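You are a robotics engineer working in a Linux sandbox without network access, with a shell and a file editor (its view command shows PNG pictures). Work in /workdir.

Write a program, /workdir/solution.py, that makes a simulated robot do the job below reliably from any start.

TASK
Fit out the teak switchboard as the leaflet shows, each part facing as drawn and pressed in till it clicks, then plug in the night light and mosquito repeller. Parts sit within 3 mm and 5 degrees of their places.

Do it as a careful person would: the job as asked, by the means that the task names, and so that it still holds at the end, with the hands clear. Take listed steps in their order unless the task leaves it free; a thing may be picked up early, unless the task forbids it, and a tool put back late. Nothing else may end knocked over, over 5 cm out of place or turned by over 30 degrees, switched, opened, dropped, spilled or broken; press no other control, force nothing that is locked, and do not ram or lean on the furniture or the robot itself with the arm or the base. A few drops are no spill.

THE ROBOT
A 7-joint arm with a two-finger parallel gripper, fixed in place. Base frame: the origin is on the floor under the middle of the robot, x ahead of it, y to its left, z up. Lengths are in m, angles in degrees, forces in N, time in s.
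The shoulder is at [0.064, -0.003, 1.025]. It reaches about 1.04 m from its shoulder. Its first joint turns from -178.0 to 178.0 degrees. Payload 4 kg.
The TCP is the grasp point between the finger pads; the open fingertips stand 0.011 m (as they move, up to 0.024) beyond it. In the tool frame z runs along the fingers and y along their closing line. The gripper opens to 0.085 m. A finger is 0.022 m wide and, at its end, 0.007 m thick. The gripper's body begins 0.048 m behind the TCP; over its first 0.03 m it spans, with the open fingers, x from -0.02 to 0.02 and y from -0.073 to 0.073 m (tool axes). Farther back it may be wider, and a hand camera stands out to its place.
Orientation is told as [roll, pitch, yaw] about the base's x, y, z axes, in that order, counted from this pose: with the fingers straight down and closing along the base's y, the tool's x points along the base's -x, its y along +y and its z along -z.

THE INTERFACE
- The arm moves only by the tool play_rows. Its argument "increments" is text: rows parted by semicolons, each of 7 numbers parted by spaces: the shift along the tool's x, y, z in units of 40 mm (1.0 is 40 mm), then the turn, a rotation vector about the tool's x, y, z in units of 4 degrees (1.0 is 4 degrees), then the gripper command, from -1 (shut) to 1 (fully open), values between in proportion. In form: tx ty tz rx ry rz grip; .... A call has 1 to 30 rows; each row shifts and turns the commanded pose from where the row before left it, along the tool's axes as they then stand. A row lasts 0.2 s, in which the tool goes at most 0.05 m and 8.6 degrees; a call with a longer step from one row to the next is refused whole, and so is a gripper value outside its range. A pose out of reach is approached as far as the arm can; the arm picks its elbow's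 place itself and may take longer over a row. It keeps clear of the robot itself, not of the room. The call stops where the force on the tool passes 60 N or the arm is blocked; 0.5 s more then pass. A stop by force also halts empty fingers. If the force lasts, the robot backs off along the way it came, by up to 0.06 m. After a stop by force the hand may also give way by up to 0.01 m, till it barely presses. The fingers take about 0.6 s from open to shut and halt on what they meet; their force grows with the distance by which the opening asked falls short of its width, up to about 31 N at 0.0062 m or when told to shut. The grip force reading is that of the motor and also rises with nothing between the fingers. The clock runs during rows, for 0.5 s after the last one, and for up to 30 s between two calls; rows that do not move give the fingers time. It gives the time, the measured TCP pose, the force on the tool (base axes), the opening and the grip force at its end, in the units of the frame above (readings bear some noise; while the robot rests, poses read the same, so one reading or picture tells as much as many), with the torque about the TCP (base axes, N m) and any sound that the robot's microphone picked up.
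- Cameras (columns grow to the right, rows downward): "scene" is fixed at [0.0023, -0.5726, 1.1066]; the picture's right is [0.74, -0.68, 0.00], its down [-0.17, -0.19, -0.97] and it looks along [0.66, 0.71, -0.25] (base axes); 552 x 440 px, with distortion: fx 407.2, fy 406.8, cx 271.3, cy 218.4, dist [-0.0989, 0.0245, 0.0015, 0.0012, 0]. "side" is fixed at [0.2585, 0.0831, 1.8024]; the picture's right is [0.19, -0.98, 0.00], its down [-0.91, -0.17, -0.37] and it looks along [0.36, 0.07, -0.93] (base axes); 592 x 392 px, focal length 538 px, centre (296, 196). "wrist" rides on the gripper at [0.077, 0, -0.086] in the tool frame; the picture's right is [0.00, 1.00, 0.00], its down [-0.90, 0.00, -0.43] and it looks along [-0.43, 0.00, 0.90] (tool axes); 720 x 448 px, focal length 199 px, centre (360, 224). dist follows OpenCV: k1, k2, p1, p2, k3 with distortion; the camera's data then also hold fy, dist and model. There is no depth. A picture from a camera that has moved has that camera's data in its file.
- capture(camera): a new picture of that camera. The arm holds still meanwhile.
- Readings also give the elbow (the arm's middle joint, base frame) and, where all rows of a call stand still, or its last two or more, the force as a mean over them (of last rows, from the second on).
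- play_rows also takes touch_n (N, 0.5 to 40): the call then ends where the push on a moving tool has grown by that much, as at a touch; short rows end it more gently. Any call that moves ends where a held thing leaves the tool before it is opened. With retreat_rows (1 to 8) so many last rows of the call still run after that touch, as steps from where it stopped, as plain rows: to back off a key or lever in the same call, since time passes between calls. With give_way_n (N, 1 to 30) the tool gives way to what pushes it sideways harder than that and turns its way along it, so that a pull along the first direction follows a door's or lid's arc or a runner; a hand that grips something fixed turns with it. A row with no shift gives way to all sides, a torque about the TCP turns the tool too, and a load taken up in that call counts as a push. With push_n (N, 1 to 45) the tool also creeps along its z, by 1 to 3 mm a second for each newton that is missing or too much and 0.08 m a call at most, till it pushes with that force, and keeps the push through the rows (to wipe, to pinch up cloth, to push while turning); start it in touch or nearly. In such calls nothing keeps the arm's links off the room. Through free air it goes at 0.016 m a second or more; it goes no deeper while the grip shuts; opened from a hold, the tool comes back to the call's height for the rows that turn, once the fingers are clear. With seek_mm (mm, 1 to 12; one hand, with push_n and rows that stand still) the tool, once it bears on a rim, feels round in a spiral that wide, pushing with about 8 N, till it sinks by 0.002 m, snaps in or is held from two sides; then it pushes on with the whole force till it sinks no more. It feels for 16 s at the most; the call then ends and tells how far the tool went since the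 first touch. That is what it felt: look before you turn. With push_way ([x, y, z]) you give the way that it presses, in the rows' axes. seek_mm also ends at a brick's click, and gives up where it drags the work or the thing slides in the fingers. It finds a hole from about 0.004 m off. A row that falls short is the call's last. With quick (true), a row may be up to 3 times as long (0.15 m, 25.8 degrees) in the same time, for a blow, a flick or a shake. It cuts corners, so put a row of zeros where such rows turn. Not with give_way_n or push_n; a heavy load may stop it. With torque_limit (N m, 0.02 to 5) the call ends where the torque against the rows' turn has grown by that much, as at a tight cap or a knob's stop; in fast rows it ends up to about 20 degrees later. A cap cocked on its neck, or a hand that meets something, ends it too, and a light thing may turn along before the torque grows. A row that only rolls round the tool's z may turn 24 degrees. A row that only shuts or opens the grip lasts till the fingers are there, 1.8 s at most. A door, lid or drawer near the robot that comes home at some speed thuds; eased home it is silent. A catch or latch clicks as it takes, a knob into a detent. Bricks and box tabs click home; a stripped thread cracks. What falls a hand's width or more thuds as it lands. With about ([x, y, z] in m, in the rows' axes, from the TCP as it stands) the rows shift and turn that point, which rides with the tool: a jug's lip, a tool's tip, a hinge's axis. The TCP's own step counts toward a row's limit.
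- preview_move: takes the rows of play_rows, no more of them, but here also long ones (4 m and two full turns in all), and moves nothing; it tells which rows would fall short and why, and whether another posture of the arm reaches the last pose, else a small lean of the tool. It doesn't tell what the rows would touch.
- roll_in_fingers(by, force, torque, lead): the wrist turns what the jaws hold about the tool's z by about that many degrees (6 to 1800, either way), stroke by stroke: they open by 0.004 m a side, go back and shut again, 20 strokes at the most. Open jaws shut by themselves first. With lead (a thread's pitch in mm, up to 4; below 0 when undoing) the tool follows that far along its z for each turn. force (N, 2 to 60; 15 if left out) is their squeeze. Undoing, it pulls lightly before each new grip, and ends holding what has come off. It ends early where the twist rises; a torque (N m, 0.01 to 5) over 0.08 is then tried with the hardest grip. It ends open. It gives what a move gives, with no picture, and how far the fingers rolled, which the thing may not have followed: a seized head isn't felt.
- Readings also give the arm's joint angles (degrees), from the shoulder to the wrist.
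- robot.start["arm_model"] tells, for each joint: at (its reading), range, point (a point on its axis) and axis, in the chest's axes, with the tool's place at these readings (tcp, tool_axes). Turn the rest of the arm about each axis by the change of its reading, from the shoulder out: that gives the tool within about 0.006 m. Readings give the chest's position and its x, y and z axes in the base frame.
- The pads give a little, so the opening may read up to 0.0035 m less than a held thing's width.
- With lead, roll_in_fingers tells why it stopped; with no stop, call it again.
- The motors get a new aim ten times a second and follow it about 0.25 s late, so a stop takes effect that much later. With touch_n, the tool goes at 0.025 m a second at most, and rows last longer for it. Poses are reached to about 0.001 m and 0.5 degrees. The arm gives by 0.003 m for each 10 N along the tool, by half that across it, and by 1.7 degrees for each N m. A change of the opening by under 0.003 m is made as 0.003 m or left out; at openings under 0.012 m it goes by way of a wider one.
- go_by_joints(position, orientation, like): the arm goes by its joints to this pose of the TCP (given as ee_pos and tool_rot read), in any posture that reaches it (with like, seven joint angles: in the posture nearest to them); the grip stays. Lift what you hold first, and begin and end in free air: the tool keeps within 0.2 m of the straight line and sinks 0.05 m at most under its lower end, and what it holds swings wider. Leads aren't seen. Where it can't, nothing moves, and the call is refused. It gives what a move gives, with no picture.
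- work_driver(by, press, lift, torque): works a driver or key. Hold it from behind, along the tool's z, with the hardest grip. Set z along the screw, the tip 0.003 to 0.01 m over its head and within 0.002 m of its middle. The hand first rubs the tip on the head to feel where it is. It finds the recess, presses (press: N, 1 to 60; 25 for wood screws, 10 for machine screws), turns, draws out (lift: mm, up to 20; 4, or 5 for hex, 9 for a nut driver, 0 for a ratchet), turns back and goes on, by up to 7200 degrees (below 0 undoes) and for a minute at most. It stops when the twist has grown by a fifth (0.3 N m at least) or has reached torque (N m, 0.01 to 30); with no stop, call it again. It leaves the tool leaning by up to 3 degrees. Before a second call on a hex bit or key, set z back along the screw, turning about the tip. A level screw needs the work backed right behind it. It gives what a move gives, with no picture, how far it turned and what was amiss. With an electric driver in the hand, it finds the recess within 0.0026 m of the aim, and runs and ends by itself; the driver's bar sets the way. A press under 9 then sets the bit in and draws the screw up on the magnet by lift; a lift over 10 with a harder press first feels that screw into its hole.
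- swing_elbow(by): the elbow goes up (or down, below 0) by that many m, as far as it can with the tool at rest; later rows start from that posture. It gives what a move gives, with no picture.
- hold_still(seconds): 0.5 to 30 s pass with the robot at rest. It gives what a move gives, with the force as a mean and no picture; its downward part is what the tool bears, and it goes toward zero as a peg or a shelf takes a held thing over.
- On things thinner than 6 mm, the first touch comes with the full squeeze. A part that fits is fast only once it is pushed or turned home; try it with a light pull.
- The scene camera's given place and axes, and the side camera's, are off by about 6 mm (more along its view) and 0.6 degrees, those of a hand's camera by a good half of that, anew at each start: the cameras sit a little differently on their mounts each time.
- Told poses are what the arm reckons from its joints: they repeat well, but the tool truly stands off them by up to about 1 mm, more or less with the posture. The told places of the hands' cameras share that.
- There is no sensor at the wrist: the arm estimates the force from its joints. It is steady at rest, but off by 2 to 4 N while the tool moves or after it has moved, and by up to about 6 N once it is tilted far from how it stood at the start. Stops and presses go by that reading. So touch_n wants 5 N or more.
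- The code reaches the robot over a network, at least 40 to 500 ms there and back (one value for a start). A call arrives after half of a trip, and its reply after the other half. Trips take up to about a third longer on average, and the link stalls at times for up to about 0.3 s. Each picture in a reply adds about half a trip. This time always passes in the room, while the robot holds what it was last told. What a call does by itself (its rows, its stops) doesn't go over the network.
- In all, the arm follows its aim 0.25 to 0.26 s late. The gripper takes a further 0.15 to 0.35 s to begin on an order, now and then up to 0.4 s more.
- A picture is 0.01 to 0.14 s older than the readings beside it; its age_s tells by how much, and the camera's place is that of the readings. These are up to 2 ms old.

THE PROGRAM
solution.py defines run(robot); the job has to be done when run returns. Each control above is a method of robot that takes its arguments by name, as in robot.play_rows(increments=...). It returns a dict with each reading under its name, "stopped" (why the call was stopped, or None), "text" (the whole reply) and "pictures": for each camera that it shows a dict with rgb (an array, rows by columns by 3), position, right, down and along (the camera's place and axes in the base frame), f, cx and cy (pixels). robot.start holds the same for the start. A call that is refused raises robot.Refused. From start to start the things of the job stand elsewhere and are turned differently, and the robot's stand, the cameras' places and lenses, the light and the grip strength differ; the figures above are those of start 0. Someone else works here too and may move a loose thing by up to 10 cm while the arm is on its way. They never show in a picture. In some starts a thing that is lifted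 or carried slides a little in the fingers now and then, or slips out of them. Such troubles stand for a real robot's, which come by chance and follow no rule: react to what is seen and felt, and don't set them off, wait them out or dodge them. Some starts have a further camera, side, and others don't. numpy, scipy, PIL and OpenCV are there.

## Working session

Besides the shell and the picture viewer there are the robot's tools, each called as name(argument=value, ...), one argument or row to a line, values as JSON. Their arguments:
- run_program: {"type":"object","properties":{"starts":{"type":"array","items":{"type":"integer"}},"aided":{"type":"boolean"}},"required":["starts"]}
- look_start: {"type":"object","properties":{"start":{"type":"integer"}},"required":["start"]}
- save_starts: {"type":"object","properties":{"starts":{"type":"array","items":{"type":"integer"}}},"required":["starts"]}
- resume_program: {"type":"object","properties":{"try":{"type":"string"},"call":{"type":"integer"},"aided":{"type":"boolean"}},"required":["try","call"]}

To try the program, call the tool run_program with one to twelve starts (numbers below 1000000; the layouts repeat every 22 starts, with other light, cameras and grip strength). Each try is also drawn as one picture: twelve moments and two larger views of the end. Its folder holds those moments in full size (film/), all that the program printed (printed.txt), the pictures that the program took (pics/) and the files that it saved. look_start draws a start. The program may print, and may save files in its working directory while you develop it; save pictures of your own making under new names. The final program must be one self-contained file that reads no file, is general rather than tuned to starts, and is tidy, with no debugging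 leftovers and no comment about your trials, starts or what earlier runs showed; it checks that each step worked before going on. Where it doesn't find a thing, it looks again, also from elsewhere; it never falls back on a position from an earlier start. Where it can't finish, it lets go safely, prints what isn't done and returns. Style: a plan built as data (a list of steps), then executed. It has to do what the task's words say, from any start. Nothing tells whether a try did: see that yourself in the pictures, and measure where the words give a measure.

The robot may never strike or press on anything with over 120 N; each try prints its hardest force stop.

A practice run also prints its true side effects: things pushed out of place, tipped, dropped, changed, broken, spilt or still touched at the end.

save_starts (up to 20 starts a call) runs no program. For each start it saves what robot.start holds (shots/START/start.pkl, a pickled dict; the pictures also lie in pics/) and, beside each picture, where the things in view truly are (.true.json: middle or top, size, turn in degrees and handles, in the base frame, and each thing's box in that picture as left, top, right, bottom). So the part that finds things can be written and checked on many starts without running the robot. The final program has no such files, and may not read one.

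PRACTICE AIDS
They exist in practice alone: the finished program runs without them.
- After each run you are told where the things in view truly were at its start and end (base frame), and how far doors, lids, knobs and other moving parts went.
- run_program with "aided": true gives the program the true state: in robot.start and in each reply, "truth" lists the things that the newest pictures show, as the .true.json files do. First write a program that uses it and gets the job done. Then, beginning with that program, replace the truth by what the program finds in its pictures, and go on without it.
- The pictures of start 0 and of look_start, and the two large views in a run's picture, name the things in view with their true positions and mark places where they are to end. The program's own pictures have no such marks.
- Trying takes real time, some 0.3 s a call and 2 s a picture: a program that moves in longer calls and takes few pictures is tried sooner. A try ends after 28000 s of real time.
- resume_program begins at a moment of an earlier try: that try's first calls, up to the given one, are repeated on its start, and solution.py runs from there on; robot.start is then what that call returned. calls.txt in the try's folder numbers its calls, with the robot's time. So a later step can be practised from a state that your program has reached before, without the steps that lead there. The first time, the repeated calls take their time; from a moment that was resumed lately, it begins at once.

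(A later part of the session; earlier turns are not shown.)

View /workdir/v/a.png

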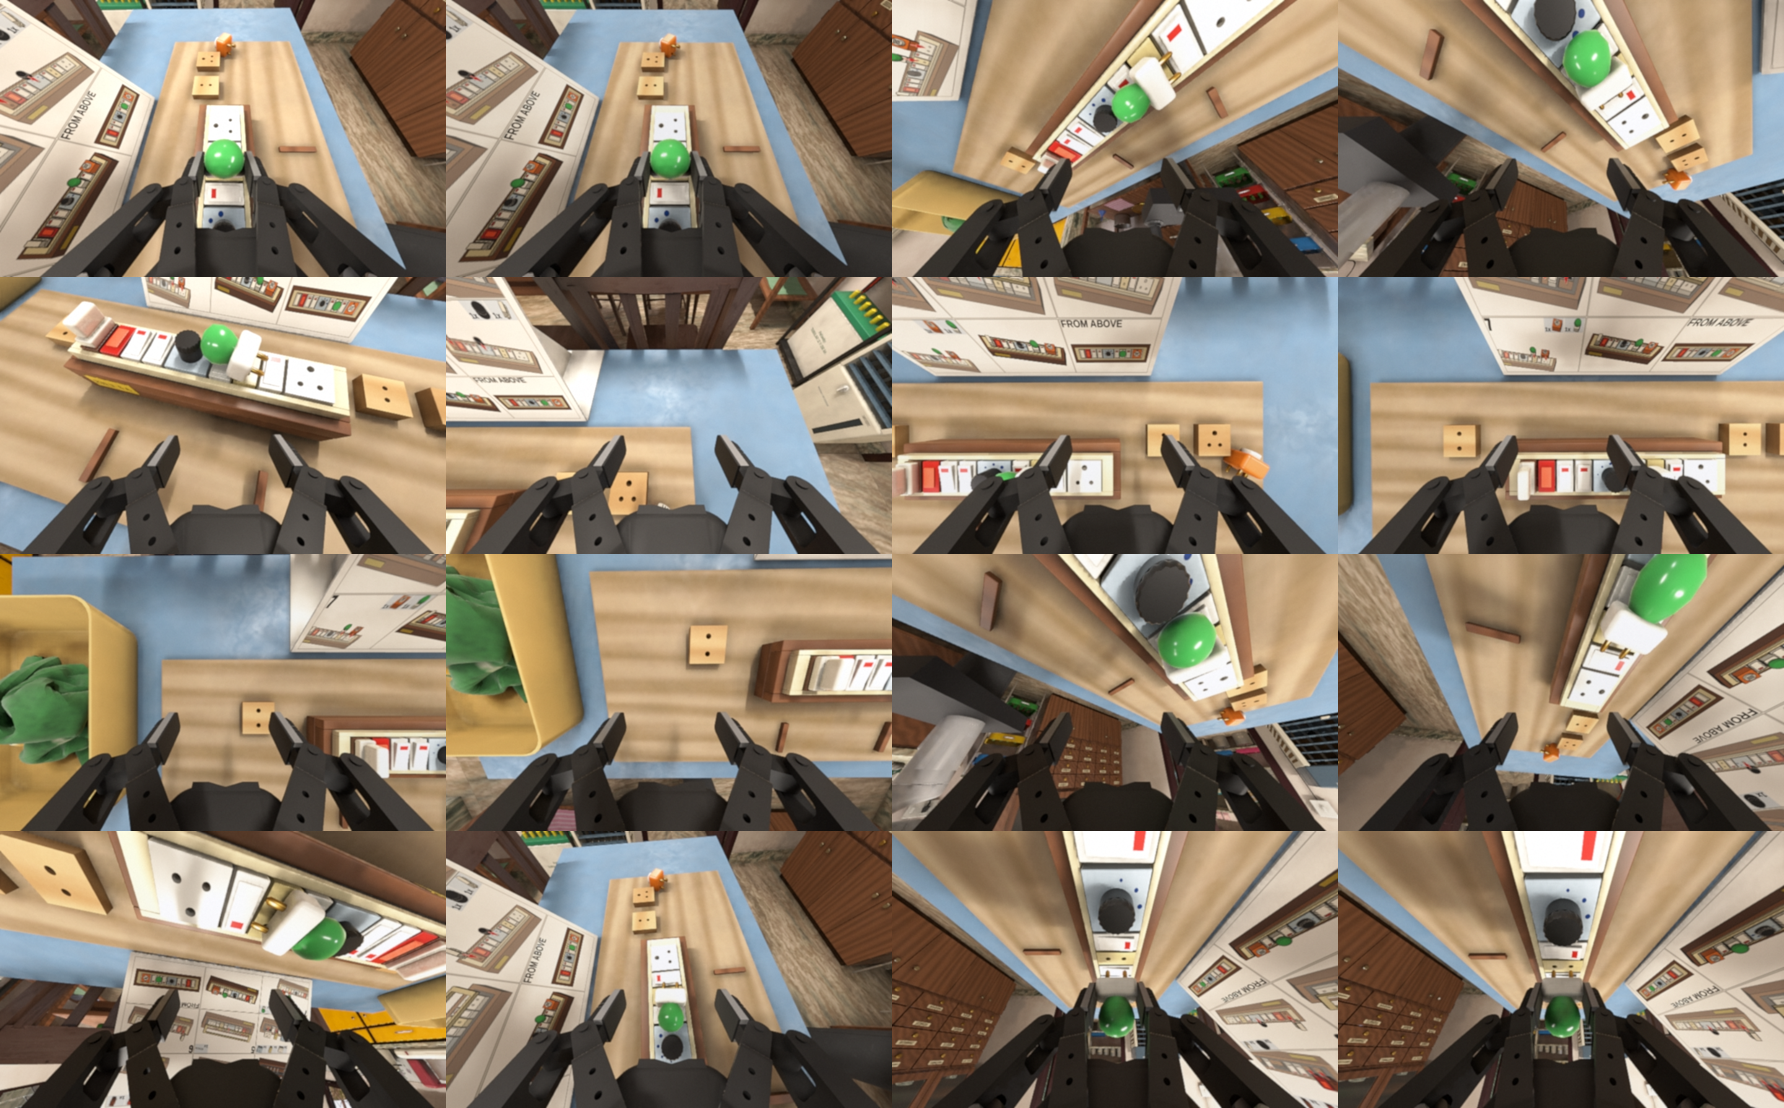

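```bash
cd /workdir && cat src/60*.py
```

```text
# ---------------------------------------------------------------- the work

# A seat's level over the case's top; then, as heights over the seat: where the part meets the mouth, below which it
# has surely found its way in, and up to which it may be let go before it is pressed home. All in mm.
Fitting = namedtuple("Fitting", "level entry inside slack")
Press = namedtuple("Press", "x opening top")
Step = namedtuple("Step", "part slot fitting presses")

# Where to try for the seat's mouth, in mm along the pads (the less certain way) and along their closing line.
FEELING_ABOUT = ((0, 0), (0, 0), (1.7, 0), (-1.7, 0), (0, 1.5), (0, -1.5), (3.4, 0), (-3.4, 0))


class Fitter(Lookout):
    """Fetches the parts and fits them."""

    def __init__(self, robot, plan):
        super().__init__(robot, [step.part for step in plan])
        self.steps = {step.part: step for step in plan}
        self.failed, self.grasp, self.taken_at, self.pressings = [], None, None, 0

    def seat(self, step):
        return self.board.pose @ pose(np.array([SLOT_X[step.slot - 1] if step.slot else 0, 0, step.fitting.level]) * MM)

    def offset(self, step, at):
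        """How a part's pose differs from its seat: the shift (mm) along the board's axes and the angle."""
        seat = self.seat(step)
        angles = [np.degrees(np.arccos(at[2, 2].clip(-1, 1)))] * (step.part == CAP)
        angles += [apart(seat @ same, at)[1] for same in MODELS[step.part].same]
        return apply(inverse(seat), at[:3, 3]) / MM, min(angles)

    def planner(self, name, *but):
        return Planner(self.arm.kinematics, name, self.bench, self.firm(), [t for t in self.loose if t not in but])

    def present_grasp(self):
        return Grasps([(inverse(self.held.pose), *self.grasp[1:])])

    def pick(self, part, views, grasp):
        """Look once more from just over the part, take it and lift it."""
        arm, (hold, width, opening, _) = self.arm, grasp
        tool = part.pose @ hold
        self.failed.append(tool)
        up = way_out(tool)
        self.travel(shifted(tool, 0.045 * up))
        view, others = self.snap(), self.things(part)
        if not still_there(part, [view], others):
            raise self.miss(part)
        self.renew(part, fit(part, [*views, view], others, spread(2, 3), reaches=(3, 2)))
        part = self.loose[0]
        tool, obstacles = part.pose @ hold, Obstacles(others)
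        roomy = [more for more in (0.008, 0.004) if opening + more < 0.085
                 and obstacles.gaps(tool[None], hand_room(width, opening + more), 0.05 * up)[0] > 1.5 * MM]
        arm.open_to(opening + max(roomy, default=0))
        arm.glide(shifted(tool, 0.03 * up), tool, step=4 * MM, touch_n=9)
        if apart(arm.tool, tool)[0] > 3 * MM:
            arm.glide(shifted(tool, 0.05 * up))
            raise Trouble(f"the fingers met something on their way to the {part.name}")
        arm.open_to(0)
        if not width - 7 * MM < arm.opening < width + 3 * MM:
            arm.open_to(opening)
            arm.glide(shifted(tool, 0.05 * up))
            raise Trouble(f"the fingers missed the {part.name}")
        self.failed.pop()
        self.loose.remove(part)
        hold = hold @ pose(apply(inverse(tool), arm.tool[:3, 3]) * [1, 0, 1])
        self.held, self.grasp, self.taken_at = part.at(inverse(hold)), (hold, *grasp[1:]), part.pose
        arm.must(arm.glide(shifted(arm.tool, 0.02 * up), shifted(arm.tool, 0.05 * up), step=0.01))

    def look_at_held(self):
        """See how the held part sits in the fingers. Returns it as it is in the room, and the view."""
        name, view = self.held.name, self.snap()
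        if self.arm.opening < self.grasp[1] - 9 * MM:
            self.held, self.stale = None, True
            raise Trouble(f"the {name} slipped out of the fingers")
        guesses = [self.held.at(view.tool @ at) for at in (inverse(self.grasp[0]), self.held.pose)]
        part = fit_held(guesses, view, [self.board])[0]
        self.held = part.at(inverse(view.tool) @ part.pose)
        view.cover(part)
        return part, view

    def let_go(self):
        arm, part = self.arm, self.held.at(self.arm.tool @ self.held.pose)
        arm.open_to(self.grasp[2] - MM)
        self.held = None
        self.loose.insert(0, part)
        arm.glide(shifted(arm.tool, 0.05 * way_out(arm.tool)), step=0.012)
        return part

    def lay_down(self, place):
        """Set the held part on the mat until it touches, and let go."""
        self.travel(shifted(place, 0.04 * Z) @ inverse(self.held.pose))
        part, view = self.look_at_held()
        self.check_neighbours(part.middle, [view])
        if self.planner(part.name).costs(self.present_grasp(), shifted(place, 5 * MM * Z), leeway=15)[0] == np.inf:
            lowest = [apply(at, part.model.points)[:, 2].min() for at in (place, part.pose)]
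            place = shifted(part.pose, Z * (lowest[0] - lowest[1]))
        self.arm.glide(*(shifted(place, Z * up) @ inverse(self.held.pose) for up in (0.025, -6 * MM)),
                       step=4 * MM, rest=0, touch_n=6)
        return self.let_go()

    def make_room(self, part):
        """Carry off a neighbour that hems a part in; tell whether there was one that could be taken."""
        def cost_without(other):
            return self.planner(part.name, part, other).costs(grasps_of(part.name), part.pose).min()

        near = [t for t in self.loose if t.name != FRAME and 0 < np.linalg.norm(t.middle - part.middle) < 0.09]
        for other in sorted(near, key=cost_without):
            other, views, _ = self.inspect(other)
            step, planner = self.steps[other.name], self.planner(other.name, other)
            move = planner.fetch(other, self.seat(step), step.fitting.slack, self.failed, direct=False)
            if not planner.is_cramped(other, move):
                self.pick(other, views, move.grasp)
                self.lay_down(move.place)
                return True
        return False

    def release_height(self, step, seated):
        """How high (mm) over its seat the part, as it is held, has to be let go for the hand to touch nothing."""
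        planner, grasp = self.planner(step.part), self.present_grasp()
        heights = np.arange(min(step.fitting.slack + 2, step.fitting.inside - 0.5) + 1)
        costs = [planner.costs(grasp, shifted(seated, Z * up * MM), 47, 18)[0] + 0.25 * up for up in heights]
        if min(costs) == np.inf:
            raise Trouble(f"the {step.part} has shifted too far in the fingers")
        return heights[np.argmin(costs)]

    def line_up(self, step, same, aside, board):
        """Hold the part just over its seat's mouth, lined up by sight. Returns the pose it is to go down to."""
        views = []
        for attempt in range(4):
            part, view = self.look_at_held()
            views, self.board = [*views, view], board
            if not self.follow_board(views):
                self.stale = True
                raise Trouble("the switchboard is not where it was")
            seated = shifted(self.seat(step) @ same, turn(Z, heading_of(view.tool[:3, 1]) - 90) @ [*aside, 0] * MM)
            lowest = shifted(seated, Z * self.release_height(step, self.seat(step) @ same) * MM)
            over = shifted(seated, Z * (step.fitting.entry + 5) * MM)
            amiss = abs(apply(over, part.model.points) - apply(part.pose, part.model.points))[:, :2].max()
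            if attempt and amiss < 0.6 * MM:
                break
            self.arm.settle(over @ inverse(self.held.pose))
        return lowest

    def insert(self, step, place):
        """Let the held part into its seat as far as the fingers can go with it, and let go."""
        arm, (_, entry, inside, _), board = self.arm, step.fitting, self.board
        same = min(MODELS[step.part].same, key=lambda T: apart(self.seat(step) @ T, place)[1])
        self.travel(shifted(place, Z * (entry + 18) * MM) @ inverse(self.held.pose))
        for aside in FEELING_ABOUT:
            lowest = self.line_up(step, same, aside, board)
            over, release, arm.clicked, self.pressings = arm.tool, self.offset(step, lowest)[0][2], False, 0
            for _ in range(3):
                arm.glide(shifted(lowest, -4 * MM * Z) @ inverse(self.held.pose), step=2 * MM, rest=0, touch_n=11)
                height = self.offset(step, arm.tool @ self.held.pose)[0][2]
                if not max(release, inside - 1.5) < height < entry - 2.5:
                    break
            if arm.clicked or height < inside:
                if not arm.clicked and (release < 0.5 or not step.presses):
                    arm.glide(shifted(arm.tool, -0.035 * Z), step=2 * MM, rest=0, touch_n=30)
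                return self.let_go()
            arm.glide(over, step=5 * MM)
        raise Trouble(f"the {step.part} does not go in")

    def press_home(self, step, part):
        """Press on the part with the fingertips until it clicks, harder if need be, and feel that it is right in."""
        self.pressings += 1
        for force, press in itertools.product((28, 40), step.presses):
            spot = self.seat(step) @ pose(np.array([press.x, 0, press.top]) * MM)
            height = self.touch(spot, press.opening * MM, (step.fitting.entry + 4) * MM, force)
            part.pose = shifted(part.pose, Z * (spot[2, 3] - press.top * MM + max(height, 0) - part.pose[2, 3]))
            if self.arm.clicked:
                break
        if abs(height) > (3.5 if self.arm.clicked else 1.5) * MM:
            raise Trouble(f"the {step.part} is not home")

    def shows_seated(self, step, part):
        """Whether a new picture shows the part in its seat."""
        views = [self.snap()]
        self.follow_board(views)
        return still_there(part.at(self.seat(step)), views, self.things(part))

    def book(self, step, part):
        """From now on count the part as a piece of the board."""
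        by = apply(inverse(self.board.pose), self.seat(step)[:3, 3])
        self.board.model = Model(self.board.model.solids + [solid.moved(by) for solid in part.model.solids])
        self.loose.remove(part)
        self.wanted.remove(step.part)

    def advance(self, step, part):
        """Bring a part one move nearer to its seat. Returns it once it is seen to be home."""
        arm, (part, views, sure) = self.arm, self.inspect(part)
        shift, angle = self.offset(step, part.pose)
        started = np.hypot(*shift[:2]) < 3 and shift[2] < step.fitting.inside + 1.5 and angle < 8
        if started and shift[2] < (3 if arm.clicked else 1.5) and (self.pressings or arm.clicked):
            return part
        arm.clicked &= started
        if not arm.clicked and (not started or self.pressings > 1 or not step.presses):
            planner = self.planner(step.part, part)
            move = planner.fetch(part, self.seat(step), step.fitting.slack * (not started), self.failed, sure)
            if planner.is_cramped(part, move) and self.make_room(part):
                return None
            if not move.grasp:
                self.loose.sort(key=lambda thing: thing is part)
                raise Trouble(f"there is no room to take the {step.part}")
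            self.pick(part, views, move.grasp)
            if not move.final:
                self.lay_down(move.place)
                return None
            part = self.insert(step, move.place)
        if step.presses and (not arm.clicked or self.offset(step, part.pose)[0][2] > 3):
            self.press_home(step, part)
        if not (arm.clicked or step.presses) or not self.shows_seated(step, part):
            raise Trouble(f"the {step.part} may not be home")
        return part

    def free_hand(self):
        """Put down whatever the hand still holds: at a free spot, or else where it came from."""
        if self.held:
            step = self.steps[self.held.name]
            move = self.planner(step.part).choose(self.present_grasp(), np.zeros(1), self.seat(step),
                                                  step.fitting.slack, self.arm.tool @ self.held.pose, direct=False)
            self.lay_down(move.place if move.grasp else self.taken_at)

    def carry_out(self, step):
        troubles, self.pressings, self.arm.clicked = 0, 0, False
        for _ in range(16):
            try:
                if not self.oriented:
                    self.get_bearings()
                self.free_hand()
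                if self.stale or not self.known(step.part):
                    self.survey(step.part, (0, -40, 40, -70, 20)[troubles % 5], afresh=troubles > 2)
                if not self.known(step.part):
                    raise Trouble(f"the {step.part} is nowhere to be seen")
                fitted = self.advance(step, self.known(step.part)[0])
                if fitted:
                    return self.book(step, fitted)
            except Trouble as trouble:
                print(f"{step.part}: {trouble}")
                troubles += 1
                self.stale |= troubles % 3 == 0
        raise Trouble(f"the {step.part} could not be fitted")

    def stand_clear(self):
        """Set down what the hand may still hold, and raise it."""
        if self.held:
            with suppress(Trouble):
                self.lay_down(self.taken_at)
        self.arm.open_to(0.085)
        self.arm.glide(self.arm.kinematics.raised(self.arm.tool, max(self.arm.tool[2, 3] + 0.03, 1.0)))


# ---------------------------------------------------------------- the plan

MODULE, RIM, KNOB = Fitting(0, 20, 14.5, 10), Fitting(0, 18, 8, 0), Fitting(16, 11, 5.5, 2)
FUSE, LAMP, PLUG = Fitting(16, 14, 8.5, 8), Fitting(16, 14, 8.5, 0), Fitting(16, 14, 8.5, 4)
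PLAN = [
    *(Step("rocker", slot, MODULE, [Press(0, 39, 16)]) for slot in (3, 4, 6, 8)),
    Step("fuse module", 1, MODULE, [Press(0, 33, 16)]),
    Step("indicator", 2, MODULE, [Press(0, 34, 16)]),
    Step("fan regulator", 5, MODULE, [Press(0, 33, 16)]),
    Step("two-pin socket", 7, MODULE, [Press(0, 33, 16)]),
    Step("three-pin socket", 9, MODULE, [Press(0, 33, 16)]),
    Step(FRAME, None, RIM, [Press(x, 49, 12) for x in (0, -110, 110)]),
    Step(CAP, 5, KNOB, [Press(0, 13, 18)]),
    Step("fuse carrier", 1, FUSE, [Press(0, 20, 24)]),
    Step("night light", 7, LAMP, []),
    Step("mosquito repeller", 9, PLUG, [Press(0, 13, 36)]),
]


def run(robot):
    fitter, to_do = Fitter(robot, PLAN), list(PLAN)
    try:
        while to_do:
            fitter.carry_out(to_do[0])
            to_do.pop(0)
    except Trouble as trouble:
        print(f"Stopped: {trouble}. Not done: {', '.join(step.part for step in to_do)}.")
    finally:
        fitter.stand_clear()
```

```bash
cd /workdir && cat src/40*.py && ls runs | tail -12 && cat runs/036_start5002/printed.txt
```

```text
# ---------------------------------------------------------------- room to move

def hand_room(narrow, wide):
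    """Boxes (middle, half size) round the hand between two openings; all but the fingers get room to spare."""
    both = np.reshape([hand_boxes(narrow), hand_boxes(wide)], (2, -1, 3, 2)) * MM
    low, high = both[..., 0].min(0), both[..., 1].max(0)
    half = (high - low) / 2
    half[4:] += 4 * MM
    return np.stack([(low + high) / 2, half], axis=1)


class Obstacles:
    """Things as boxes."""

    def __init__(self, things):
        solids = [(thing.pose, solid) for thing in things for solid in thing.model.solids if not solid.mark]
        self.middles = np.reshape([apply(at, solid.middle) for at, solid in solids], (-1, 3))
        self.axes = np.reshape([at[:3, :3] for at, _ in solids], (-1, 3, 3))
        self.halves = np.reshape([solid.half for _, solid in solids], (-1, 3))
        self.extents = np.einsum("mij,mj->mi", abs(self.axes), self.halves)

    def gaps(self, tools, rooms, way=np.zeros(3), far=0.012):
        """For each tool pose the least gap, up to far, that boxes riding with it leave while it goes a way."""
        rooms = np.broadcast_to(rooms, (len(tools), *rooms.shape[-3:]))
        way, gaps = np.broadcast_to(way, (len(tools), 3)) / 2, np.full(len(tools), far)
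        middles = np.einsum("nij,nkj->nki", tools[:, :3, :3], rooms[:, :, 0]) + (tools[:, :3, 3] + way)[:, None]
        extents = np.einsum("nij,nkj->nki", abs(tools[:, :3, :3]), rooms[:, :, 1]) + abs(way)[:, None] + far
        for middle, axes, half, extent in zip(self.middles, self.axes, self.halves, self.extents):
            n, k = np.nonzero(np.all(abs(middles - middle) < extents + extent, axis=2))
            if len(n):
                edges = tools[n, :3, :3].transpose(0, 2, 1) @ axes
                across = np.cross(np.eye(3)[:, None], edges[:, None]).reshape(-1, 9, 3)
                normals = unit(np.concatenate([np.eye(3) + 0 * edges, edges, across + 1e-7 * Z], axis=1))
                between_middles = abs(normals @ ((middles[n, k] - middle) @ axes)[..., None])
                own = abs(normals @ edges.transpose(0, 2, 1)) @ rooms[n, k, 1, :, None]
                swept = abs(normals @ (way[n] @ axes)[..., None])
                np.minimum.at(gaps, n, ((between_middles - own - swept)[..., 0] - abs(normals) @ half).max(1))
        return gaps


# ---------------------------------------------------------------- ways to hold and to turn a part

class Grasps:
    """Ways to hold a part: the tool's poses in the part's frame, the widths held, the openings to come with."""

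    def __init__(self, rows):
        self.rows = rows
        self.poses, self.widths, self.openings, self.costs = map(np.array, zip(*rows))
        pairs = list(zip(self.widths.round(4), self.openings.round(4)))
        rooms = {pair: hand_room(*pair) for pair in set(pairs)}
        self.rooms = np.array([rooms[pair] for pair in pairs])


FINGER_PLAY = 9 * MM
PLANE = np.array(list(itertools.product(range(-31, 32, 2), [0], range(-41, 24, 2)))) * MM


def pinches(model, anchor, rotation, offsets):
    """For fingertips at some offsets from an anchor point: the tool's pose, the width held, the opening to come
    with, the area pinched flat, how far the two contacts lie out of line, and their distance from the anchor."""
    solids, reliefs = [solid for solid in model.solids if not solid.mark], []
    for eye in (10 * Y, -10 * Y):
        nearness = cast(solids, anchor + rotation @ eye, (PLANE - eye) @ rotation.T)[1]
        reliefs.append(10 - 10 / np.maximum(nearness, 0.5))
    points = (model.points - anchor) @ rotation
    for tip in offsets:
        beyond = np.maximum(abs(PLANE[:, 0] - tip[0]) - 11 * MM, PLANE[:, 2] - tip[2])
        inner, standing, outer = (np.array([r[beyond < by * MM].max() for r in reliefs]) for by in (-2.9, 0.1, 2.1))
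        if inner.min() > 0 and np.all(outer - inner < 2.5 * MM) and tip[2] - points[:, 2].min() < 0.06:
            left, right = ((beyond < 0.1 * MM) & (r > top - 0.7 * MM) for r, top in zip(reliefs, standing))
            width, middle = standing.sum(), (standing[0] - standing[1]) / 2
            skew = np.linalg.norm(PLANE[left, None] - PLANE[right], axis=2).min()
            yield (pose(anchor + rotation @ (tip + middle * Y - fingertip(width) * Z), rotation), width,
                   2 * abs(points[:, 1] - middle).max() + FINGER_PLAY, np.sum(left & right) * (2 * MM) ** 2, skew,
                   np.linalg.norm(PLANE[left].mean(0) + PLANE[right].mean(0)) / 2)


@cache
def grasps_of(name, rough=False):
    """Grasps square on a part's sides; or rough ones, askew or end to end, that will do to move it."""
    model, rows = MODELS[name], []
    if name == FRAME:
        width = 2 * model.high[1]
        return Grasps([(pose([side * 52 * MM, 0, fingertip(width) + height * MM], aim(90 - 90 * side)), width,
                        width + FINGER_PLAY, 0.2 * height) for side in (1, -1) for height in (2.5, 4.5)])
    anchors = [s.middle for s in model.solids if s.half.min() > 3.9 * MM and s.rounding < 10 * MM]
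    offsets = np.array(list(itertools.product((-6, 0, 6), [0], (-4, -1, 1.2, 3.2, 5.2, 8, 11)))) * MM
    square = [(Y, aim(0)), (X, aim(90))]
    ways = [(axis, R @ turn(X, by)) for axis, R in square for by in (-24, -12, 12, 24)] + [(Z, turn(X, 90))]
    angles = range(0, 360, 15 if rough else 10)
    for (axis, R), anchor, angle in itertools.product(ways if rough else square, anchors, angles):
        rows += pinches(model, anchor, turn(axis, angle) @ R, offsets)
    flipped, found = pose(rotation=turn(Z, 180)), []
    for tool, width, opening, area, skew, lever in rows:
        if opening < 0.08 and (skew < 0.3 * width if rough else area > 70 * MM ** 2):
            cost = 4 * ramp(area / MM ** 2, 280, 40) + lever / (8 * MM) + 12 * skew / width
            found += [(tool, width, opening, cost), (tool @ flipped, width, opening, cost)]
    return Grasps(found)


# A way to lay a part down: its pose when it is let go, the pose that it then takes, and a cost for the doubt in that.
Rest = namedtuple("Rest", "place result cost")


def resting(model, rotation):
    """The pose of a model that is so turned and lies on the plane z = 0, about the origin."""
    return pose(-rotation @ model.middle * [1, 1, 0] - Z * (model.points @ rotation[2]).min(), rotation)


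@cache
def rests_of(name):
    """A part can lie on its sides or stand, but not on two pins: such a plug can be left to topple from an edge."""
    model = MODELS[name]
    centre = np.average([s.middle for s in model.solids], axis=0, weights=[s.half.prod() for s in model.solids])
    broad, pins = bool(model.high[0] > 18 * MM), sum(solid.colour == "brass" for solid in model.solids)
    lying = [max((turn(axis, tilt) for tilt in range(72, 109)), key=lambda R: ((model.points - centre) @ R[2]).min())
             for axis in [Y, -Y] + [X, -X] * broad]
    ways = [(R, R, 0) for R in lying + [np.eye(3)] * (pins != 2)]
    ways += [(R @ turn(Z, by), R, 3) for R in lying for by in (-57, 57)] * (pins == 2)
    return [Rest(resting(model, place), resting(model, result), cost) for place, result, cost in ways]


def way_out(tools):
    """The direction nearest to straight up in which the fingers slide off a thing between them."""
    closing = tools[..., :3, 1]
    return unit(Z - closing * closing[..., 2:])


Move = namedtuple("Move", "cost grasp place final")
NO_MOVE = Move(np.inf, None, None, False)


class Planner:
    """Chooses how to take a part and where to put it: in its seat, or on the mat to be taken in another way."""

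    HANDLING = 8

    def __init__(self, kinematics, name, bench, firm, loose):
        self.kinematics, self.name, self.bench, self.things = kinematics, name, bench, firm + loose
        self.firm, self.loose, self.grasps = Obstacles(firm), Obstacles(loose), grasps_of(name)

    def costs(self, grasps, at, steep=62, leeway=5):
        """What it costs to have the hand on the part at a pose, for each grasp; the hand may lean only so far."""
        tools, costs = at @ grasps.poses, np.full(len(grasps.poses), np.inf)
        tilt = np.degrees(np.arccos(-tools[:, 2, 2].clip(-1, 1)))
        chosen = np.flatnonzero((tilt < steep + leeway) & (abs(tools[:, 2, 1]) < 0.6))
        if len(chosen):
            tools, way = tools[chosen], 0.05 * way_out(tools[chosen])
            above = tools.copy()
            above[:, :3, 3] += way
            firm, loose = (things.gaps(tools, grasps.rooms[chosen], way) / MM for things in (self.firm, self.loose))
            costs[chosen] = (grasps.costs[chosen] + 5 * (tilt[chosen] / steep) ** 3
                             + np.maximum(self.kinematics.strain(tools), self.kinematics.strain(above))
                             + np.where(firm > 0, 2 * ramp(firm, 4, 1.2) + 16 * ramp(firm, 1.2, 0), np.inf)
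                             + np.where(loose > -6, 3 * ramp(loose, 8, 1) + 60 * ramp(loose, 1, -6), np.inf))
        return costs

    def may_seat_from(self, at):
        """The cap shows too little in the hand to be lined up unless it was taken upright."""
        return self.name != CAP or at[2, 2] > 0.95

    def seatings(self, grasps, seat, slack, leeway=7):
        """For each grasp the cost of seating the part and the pose at which to let go of it, up to slack too high."""
        choices = list(itertools.product(MODELS[self.name].same, np.arange(0, slack + 0.1, 2)))
        places = np.array([seat @ pose(Z * height * MM) @ same for same, height in choices])
        costs = np.array([self.costs(grasps, place, 47, leeway) + 0.25 * up for place, (_, up) in zip(places, choices)])
        return costs.min(0), places[costs.argmin(0)]

    def stages(self, now):
        """The rests of the part at a few free spots of the mat; at need it may also be moved there just as it lies."""
        model, rests = MODELS[self.name], rests_of(self.name)
        if all(rest.result[2, :3] @ now[2, :3] < 0.9 for rest in rests):
            rests = [*rests, Rest(resting(model, now[:3, :3]), resting(model, now[:3, :3]), 12)]
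        x, y = np.meshgrid(np.arange(-400, 401, 20), np.arange(-140, 101, 20))
        points = apply(self.bench, np.c_[x.ravel(), y.ravel(), np.full(x.size, MAT_Z)] * MM)
        standing = Obstacles([Thing("stands", STANDS, self.bench), *(t for t in self.things if t.name != "bench")])
        free = standing.gaps(np.array([pose(point) for point in points]), np.array([[0.03 * Z, 0.03 * Z]]), far=0.07)
        merit = np.where(free > model.radius + 4 * MM, free, -np.inf)
        reach = np.linalg.norm((points - self.kinematics.shoulder)[:, :2], axis=1)
        merit -= 0.02 * np.linalg.norm(points - now[:3, 3], axis=1) + 0.15 * abs(reach - 0.55)
        found = []
        while len(found) < 3 and merit.max() > -np.inf:
            found.append(points[merit.argmax()])
            merit[np.linalg.norm(points - found[-1], axis=1) < 0.08] = -np.inf
        frames = [pose(point, turn(Z, heading)) for point in found for heading in range(0, 360, 30)]
        stages = [Rest(at @ rest.place, at @ rest.result, rest.cost) for at in frames for rest in rests]
        return [s for s in stages if min(np.dot(apart(now @ same, s.result), [500, 1]) for same in model.same) > 25]

    def choose(self, grasps, taking, seat, slack, now, direct=True):
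        """The first move of the cheapest way to seat the part from its pose, given the cost of each grasp on it."""
        usable = np.flatnonzero(taking < taking.min() + 25)
        if not len(usable):
            return NO_MOVE
        grasps, taking, moves = Grasps([grasps.rows[k] for k in usable]), taking[usable], [NO_MOVE]
        if direct and self.may_seat_from(now):
            seating, places = self.seatings(grasps, seat, slack)
            best = (taking + seating).argmin()
            moves.append(Move(taking[best] + seating[best], grasps.rows[best], places[best], True))
        if self.name != FRAME and moves[-1].cost > taking.min() + self.HANDLING + 4:
            stages = self.stages(now)
            laying, retaking = np.zeros((2, len(stages), len(self.grasps.rows)))
            for k, (place, result, cost) in enumerate(stages):
                retaking[k] = self.costs(self.grasps, result, leeway=1)
                topples = not np.allclose(place, result)
                laying[k] = cost + (self.costs(self.grasps, place, leeway=1) if topples else retaking[k])
            to_go = (retaking + self.seatings(self.grasps, seat, slack, leeway=4)[0]).min(1, initial=1e3)
            to_go = np.where([self.may_seat_from(stage.result) for stage in stages], to_go, 1e3)
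            for _ in range(2):
                onward = (laying + to_go[:, None]).min(0, initial=1e3) + self.HANDLING
                to_go = np.minimum(to_go, (retaking + onward).min(1, initial=1e3))
            for (place, _, cost), later in zip(stages, to_go):
                total = taking + self.costs(grasps, place, leeway=1 if len(taking) > 1 else 15) + cost
                moves.append(Move(total.min() + self.HANDLING + later, grasps.rows[total.argmin()], place, False))
        return min(moves, key=lambda move: move.cost)

    def is_cramped(self, part, move):
        """Whether there is no move, or only one in which the fingers have to shove other parts aside."""
        if not move.grasp:
            return True
        tool = part.pose @ move.grasp[0]
        return self.loose.gaps(tool[None], hand_room(*move.grasp[1:3]), 0.05 * way_out(tool))[0] < -2 * MM

    def fetch(self, part, seat, slack, failed, direct=True):
        """The best move from where a part lies; tool poses that have failed are shunned."""
        best = NO_MOVE
        for rough in (False, True):
            grasps = grasps_of(self.name, rough)
            taking = self.costs(grasps, part.pose) + 6 * rough
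            for tool in failed:
                others = inverse(tool) @ part.pose @ grasps.poses
                taking += 8 * ((np.linalg.norm(others[:, :3, 3], axis=1) < 0.02) & (others[:, 2, 2] > 0.95))
            best = min(best, self.choose(grasps, taking, seat, slack, part.pose, direct and not rough),
                       key=lambda move: move.cost)
            if best.cost < np.inf and taking.min() < 8 or self.name == FRAME:
                break
        return best
035_start241
035_start243
035_start252
035_start260
036_start5001
036_start5002
036_start5003
036_start5004
036_start5005
036_start5006
036_start5007
036_start5008
night light: the night light may not be home
night light: the night light is not where it was
night light: the night light is nowhere to be seen
```

```bash
cd /workdir && ls runs/036_start5002 && wc -l runs/036_start5002/calls.txt && sed -n 660,720p runs/036_start5002/calls.txt | cut -c1-260
```

```text
calls.txt
film
film.png
pics
printed.txt
solution.py
826 runs/036_start5002/calls.txt
660 1768.9 s play_rows
661 1769.4 s capture
662 1772.4 s play_rows
663 1772.8 s capture
664 1776.2 s play_rows
665 1776.7 s capture
666 1779.7 s play_rows
667 1780.2 s capture
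668 1800.7 s play_rows
669 1801.8 s play_rows
670 1802.2 s capture
671 1805.5 s play_rows
672 1805.9 s capture
673 1809.5 s play_rows
674 1810.0 s capture
675 1812.8 s play_rows
676 1813.3 s capture
677 1815.9 s play_rows
678 1816.3 s capture
679 1820.0 s play_rows
680 1820.4 s capture
681 1826.0 s play_rows
682 1827.5 s play_rows
683 1827.9 s capture
684 1830.9 s play_rows
685 1831.3 s capture
686 1834.3 s play_rows
687 1834.7 s capture
688 1838.5 s play_rows
689 1838.9 s capture
690 1841.7 s play_rows
691 1842.2 s capture
692 1845.6 s play_rows
693 1846.1 s capture
694 1849.5 s play_rows
695 1849.9 s capture
696 1852.7 s play_rows
697 1853.2 s capture
698 1876.5 s play_rows
699 1882.1 s play_rows
700 1883.5 s play_rows
701 1884.0 s capture
702 1887.7 s play_rows
703 1888.2 s capture
704 1890.1 s play_rows
705 1897.0 s play_rows
706 1904.0 s play_rows
707 1905.1 s play_rows
708 1906.7 s play_rows
709 1907.2 s capture
710 1911.3 s play_rows
711 1915.9 s play_rows
712 1917.7 s play_rows
713 1918.1 s capture
714 1919.9 s play_rows
715 1923.5 s play_rows
716 1925.6 s play_rows
717 1927.8 s play_rows
718 1929.0 s play_rows
719 1934.9 s play_rows
720 1936.6 s play_rows
```

```bash
cd /workdir && cat src/30*.py
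```

```text
# ---------------------------------------------------------------- arm

TOOL_ZERO = np.diag([-1.0, 1.0, -1.0])


def read_pose(reading):
    rotation = Rotation.from_euler("xyz", reading["tool_rot"], degrees=True).as_matrix()
    return pose(reading["ee_pos"], rotation @ TOOL_ZERO)


def aim(heading, lean=0.0):
    """Tool axes: fingers down, the camera on the side of the heading, the fingers leaning that way (degrees)."""
    return turn(Z, heading) @ turn(Y, -lean) @ np.diag([1.0, -1.0, -1.0])


class Kinematics:
    """The arm's joints, from the model that the robot gives at the start."""

    def __init__(self, start):
        model = start["arm_model"]
        self.zero, self.limits = np.radians(model["at"]), np.radians(model["range"])
        self.points = np.array(model["point"]) + start["chest position"]
        self.axes = unit(np.array(model["axis"]))
        self.cross = np.array([np.cross(np.eye(3), axis) for axis in self.axes])
        self.tool = read_pose(start)
        self.shoulder = self.points[1]
        self.upper = np.linalg.norm(self.points[3] - self.points[1])
        self.fore = np.linalg.norm(self.points[5] - self.points[3])
        self.hand = np.linalg.norm(self.tool[:3, 3] - self.points[5])

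    def forward(self, joints):
        T, points, axes = np.eye(4), [], []
        for point, axis, K, angle in zip(self.points, self.axes, self.cross, joints - self.zero):
            points.append(apply(T, point))
            axes.append(T[:3, :3] @ axis)
            R = np.eye(3) + np.sin(angle) * K + (1 - np.cos(angle)) * K @ K
            T = T @ pose(point - R @ point, R)
        return T @ self.tool, np.array(points), np.array(axes)

    def postures(self, goals):
        """For many tool poses, nearly the joints that reach them with the elbow up."""
        wrist = goals[:, :3, 3] - self.hand * goals[:, :3, 2] - self.shoulder
        span = np.linalg.norm(wrist, axis=1)
        bend = np.arccos(np.clip((span ** 2 - self.upper ** 2 - self.fore ** 2) / (2 * self.upper * self.fore), -1, 1))
        swing = np.arctan2(wrist[:, 1], wrist[:, 0])
        lift = np.arccos(wrist[:, 2] / span) - np.arcsin(self.fore * np.sin(bend) / span)
        R = Rotation.from_euler("ZY", np.c_[swing, lift + bend]).inv().as_matrix() @ goals[:, :3, :3]
        return np.c_[swing, lift, 0 * lift, bend, -np.arctan2(R[:, 1, 2], R[:, 0, 2]),
                     np.arccos(R[:, 2, 2].clip(-1, 1)), np.arctan2(R[:, 2, 1], R[:, 2, 0])]

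    def strain(self, goals):
        """A cost for poses near the joints' ends or with a straight wrist; infinite for those out of reach."""
        bend, roll, pitch, spin = np.degrees(abs(self.postures(goals)[:, 3:])).T
        twist = np.minimum(np.maximum(roll, spin), 180 - np.minimum(roll, spin))
        cost = 2 * (ramp(bend, 35, 15) + ramp(bend, 125, 138) + ramp(pitch, 100, 110)) + 5 * ramp(pitch, 30, 8)
        within = (bend > 15) & (bend < 138) & (pitch < 110) & (twist < 168)
        return np.where(within, cost + 4 * ramp(twist, 155, 168), np.inf)

    def raised(self, goal, height):
        """The pose lifted to a height, and drawn in if the arm does not reach that far up there."""
        up, inward = shifted(goal, Z * max(0, height - goal[2, 3])), unit((self.shoulder - goal[:3, 3]) * [1, 1, 0])
        tries = np.array([shifted(up, inward * by) for by in np.arange(0, 0.1, 0.01)])
        return tries[np.isfinite(self.strain(tries)).argmax()]

    def solve(self, goal, near):
        """The joints for a pose that are nearest to the given ones and well within their ranges, or None."""
        straight, found = self.postures(goal[None])[0], []
        for joints in (straight, straight * [1, 1, 1, 1, 1, -1, 1] + [0, 0, 0, 0, np.pi, 0, np.pi]):
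            joints = self.polish(joints, goal)
            if joints is not None:
                spare = np.degrees(np.ptp(self.limits, axis=1) / 2 - abs(joints - self.limits.mean(1)))
                if spare.min() > 3:
                    way = abs(joints - near) @ [1, 1, 1, 1, 1, 1, 0.3] + abs(joints[4])
                    found.append((way + 20 * ramp(spare[[4, 6]].min(), 15, 3), joints))
        return min(found, key=lambda pair: pair[0])[1] if found else None

    def polish(self, joints, goal):
        for _ in range(12):
            reached, points, axes = self.forward(joints)
            twist = Rotation.from_matrix(goal[:3, :3] @ reached[:3, :3].T).as_rotvec()
            error = np.r_[goal[:3, 3] - reached[:3, 3], 0.3 * twist]
            if np.linalg.norm(error) < 3e-4:
                return wrap(joints)
            J = np.vstack([np.cross(axes, reached[:3, 3] - points).T, 0.3 * axes.T]) * [1, 1, 0.3, 1, 1, 1, 1]
            joints = joints + J.T @ np.linalg.solve(J @ J.T + 1e-5 * np.eye(6), error) * [1, 1, 0.3, 1, 1, 1, 1]
        return None


def wrap(angle):
    return (angle + np.pi) % (2 * np.pi) - np.pi


class Arm:
    """The robot's controls in terms of tool poses. It notes the click of a latch, and a latch that pops open."""

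    def __init__(self, robot):
        self.robot, self.kinematics, self.grip, self.clicked = robot, Kinematics(robot.start), 1.0, False
        self.take(robot.start)

    def take(self, reading):
        self.reading, self.tool = reading, read_pose(reading)
        self.joints, self.opening = np.radians(reading["joint angles"]), reading["opening"]
        heard = str(reading.get("heard"))
        self.clicked = (self.clicked or "snap" in heard or "click" in heard) and "pop" not in heard
        return reading

    def rows(self, start, goal, step):
        distance, angle = apart(start, goal)
        count = int(max(1, np.ceil(distance / step), np.ceil(angle / min(8.0, 1 + 500 * step))))
        poses = [between(start, goal, i / count) for i in range(count + 1)]
        return [to_twist(inverse(a) @ b) for a, b in zip(poses, poses[1:])]

    def play(self, rows, **options):
        """Play rows of shift and turn; tell whether they were stopped."""
        scale = np.repeat([1 / 0.04, np.degrees(1) / 4], 3)
        lines = [" ".join(f"{v:.5f}" for v in (*(row * scale), self.grip)) for row in rows]
        for first in range(0, len(lines), 30):
            try:
                reading = self.robot.play_rows(increments="; ".join(lines[first:first + 30]), **options)
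            except self.robot.Refused as refusal:
                raise Trouble(f"a move was refused: {refusal}") from refusal
            if self.take(reading)["stopped"]:
                return True
        return False

    def glide(self, *goals, step=0.03, rest=1, **options):
        """Go along straight lines; tell whether something stopped the tool."""
        poses = [self.tool, *goals]
        rows = [row for a, b in zip(poses, poses[1:]) for row in self.rows(a, b, step)]
        return self.play(rows + [np.zeros(6)] * rest, **options)

    def settle(self, goal, lift=6 * MM):
        """Come to a pose exactly. The joints stick on tiny moves, so each try comes down from above."""
        for _ in range(3):
            self.glide(shifted(goal, Z * lift), goal, step=2 * MM, rest=2)
            off = goal[:3, 3] - self.tool[:3, 3]
            if np.linalg.norm(off[:2]) < 0.35 * MM and abs(off[2]) < MM and apart(goal, self.tool)[1] < 0.5:
                return
        self.expect_at(goal, 3 * MM, 2.5)

    def swing(self, goal, joints, halvings=5):
        """Go by the joints; a way that bulges too much for the robot to take at once is gone in halves."""
        angles = Rotation.from_matrix(goal[:3, :3] @ TOOL_ZERO).as_euler("xyz", degrees=True)
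        try:
            return self.take(self.robot.go_by_joints(position=goal[:3, 3].tolist(), orientation=angles.tolist(),
                                                     like=np.degrees(joints).tolist()))["stopped"]
        except self.robot.Refused as refusal:
            if not halvings:
                raise Trouble(f"a move was refused: {refusal}") from refusal
        middle = (self.joints + joints) / 2
        stopped = self.swing(self.kinematics.forward(middle)[0], middle, halvings - 1)
        return stopped or self.swing(goal, joints, halvings - 1)

    def expect_at(self, goal, distance, angle):
        if np.any(np.greater(apart(self.tool, goal), (distance, angle))):
            raise Trouble("the arm does not get where it is sent")

    def must(self, stopped):
        if stopped:
            raise Trouble(f"the arm was stopped: {self.reading['stopped']}")

    def open_to(self, opening):
        grip = float(np.clip(opening / 0.0425 - 1, -1, 1))
        if grip != self.grip:
            self.grip = grip
            self.play([np.zeros(6)])
```

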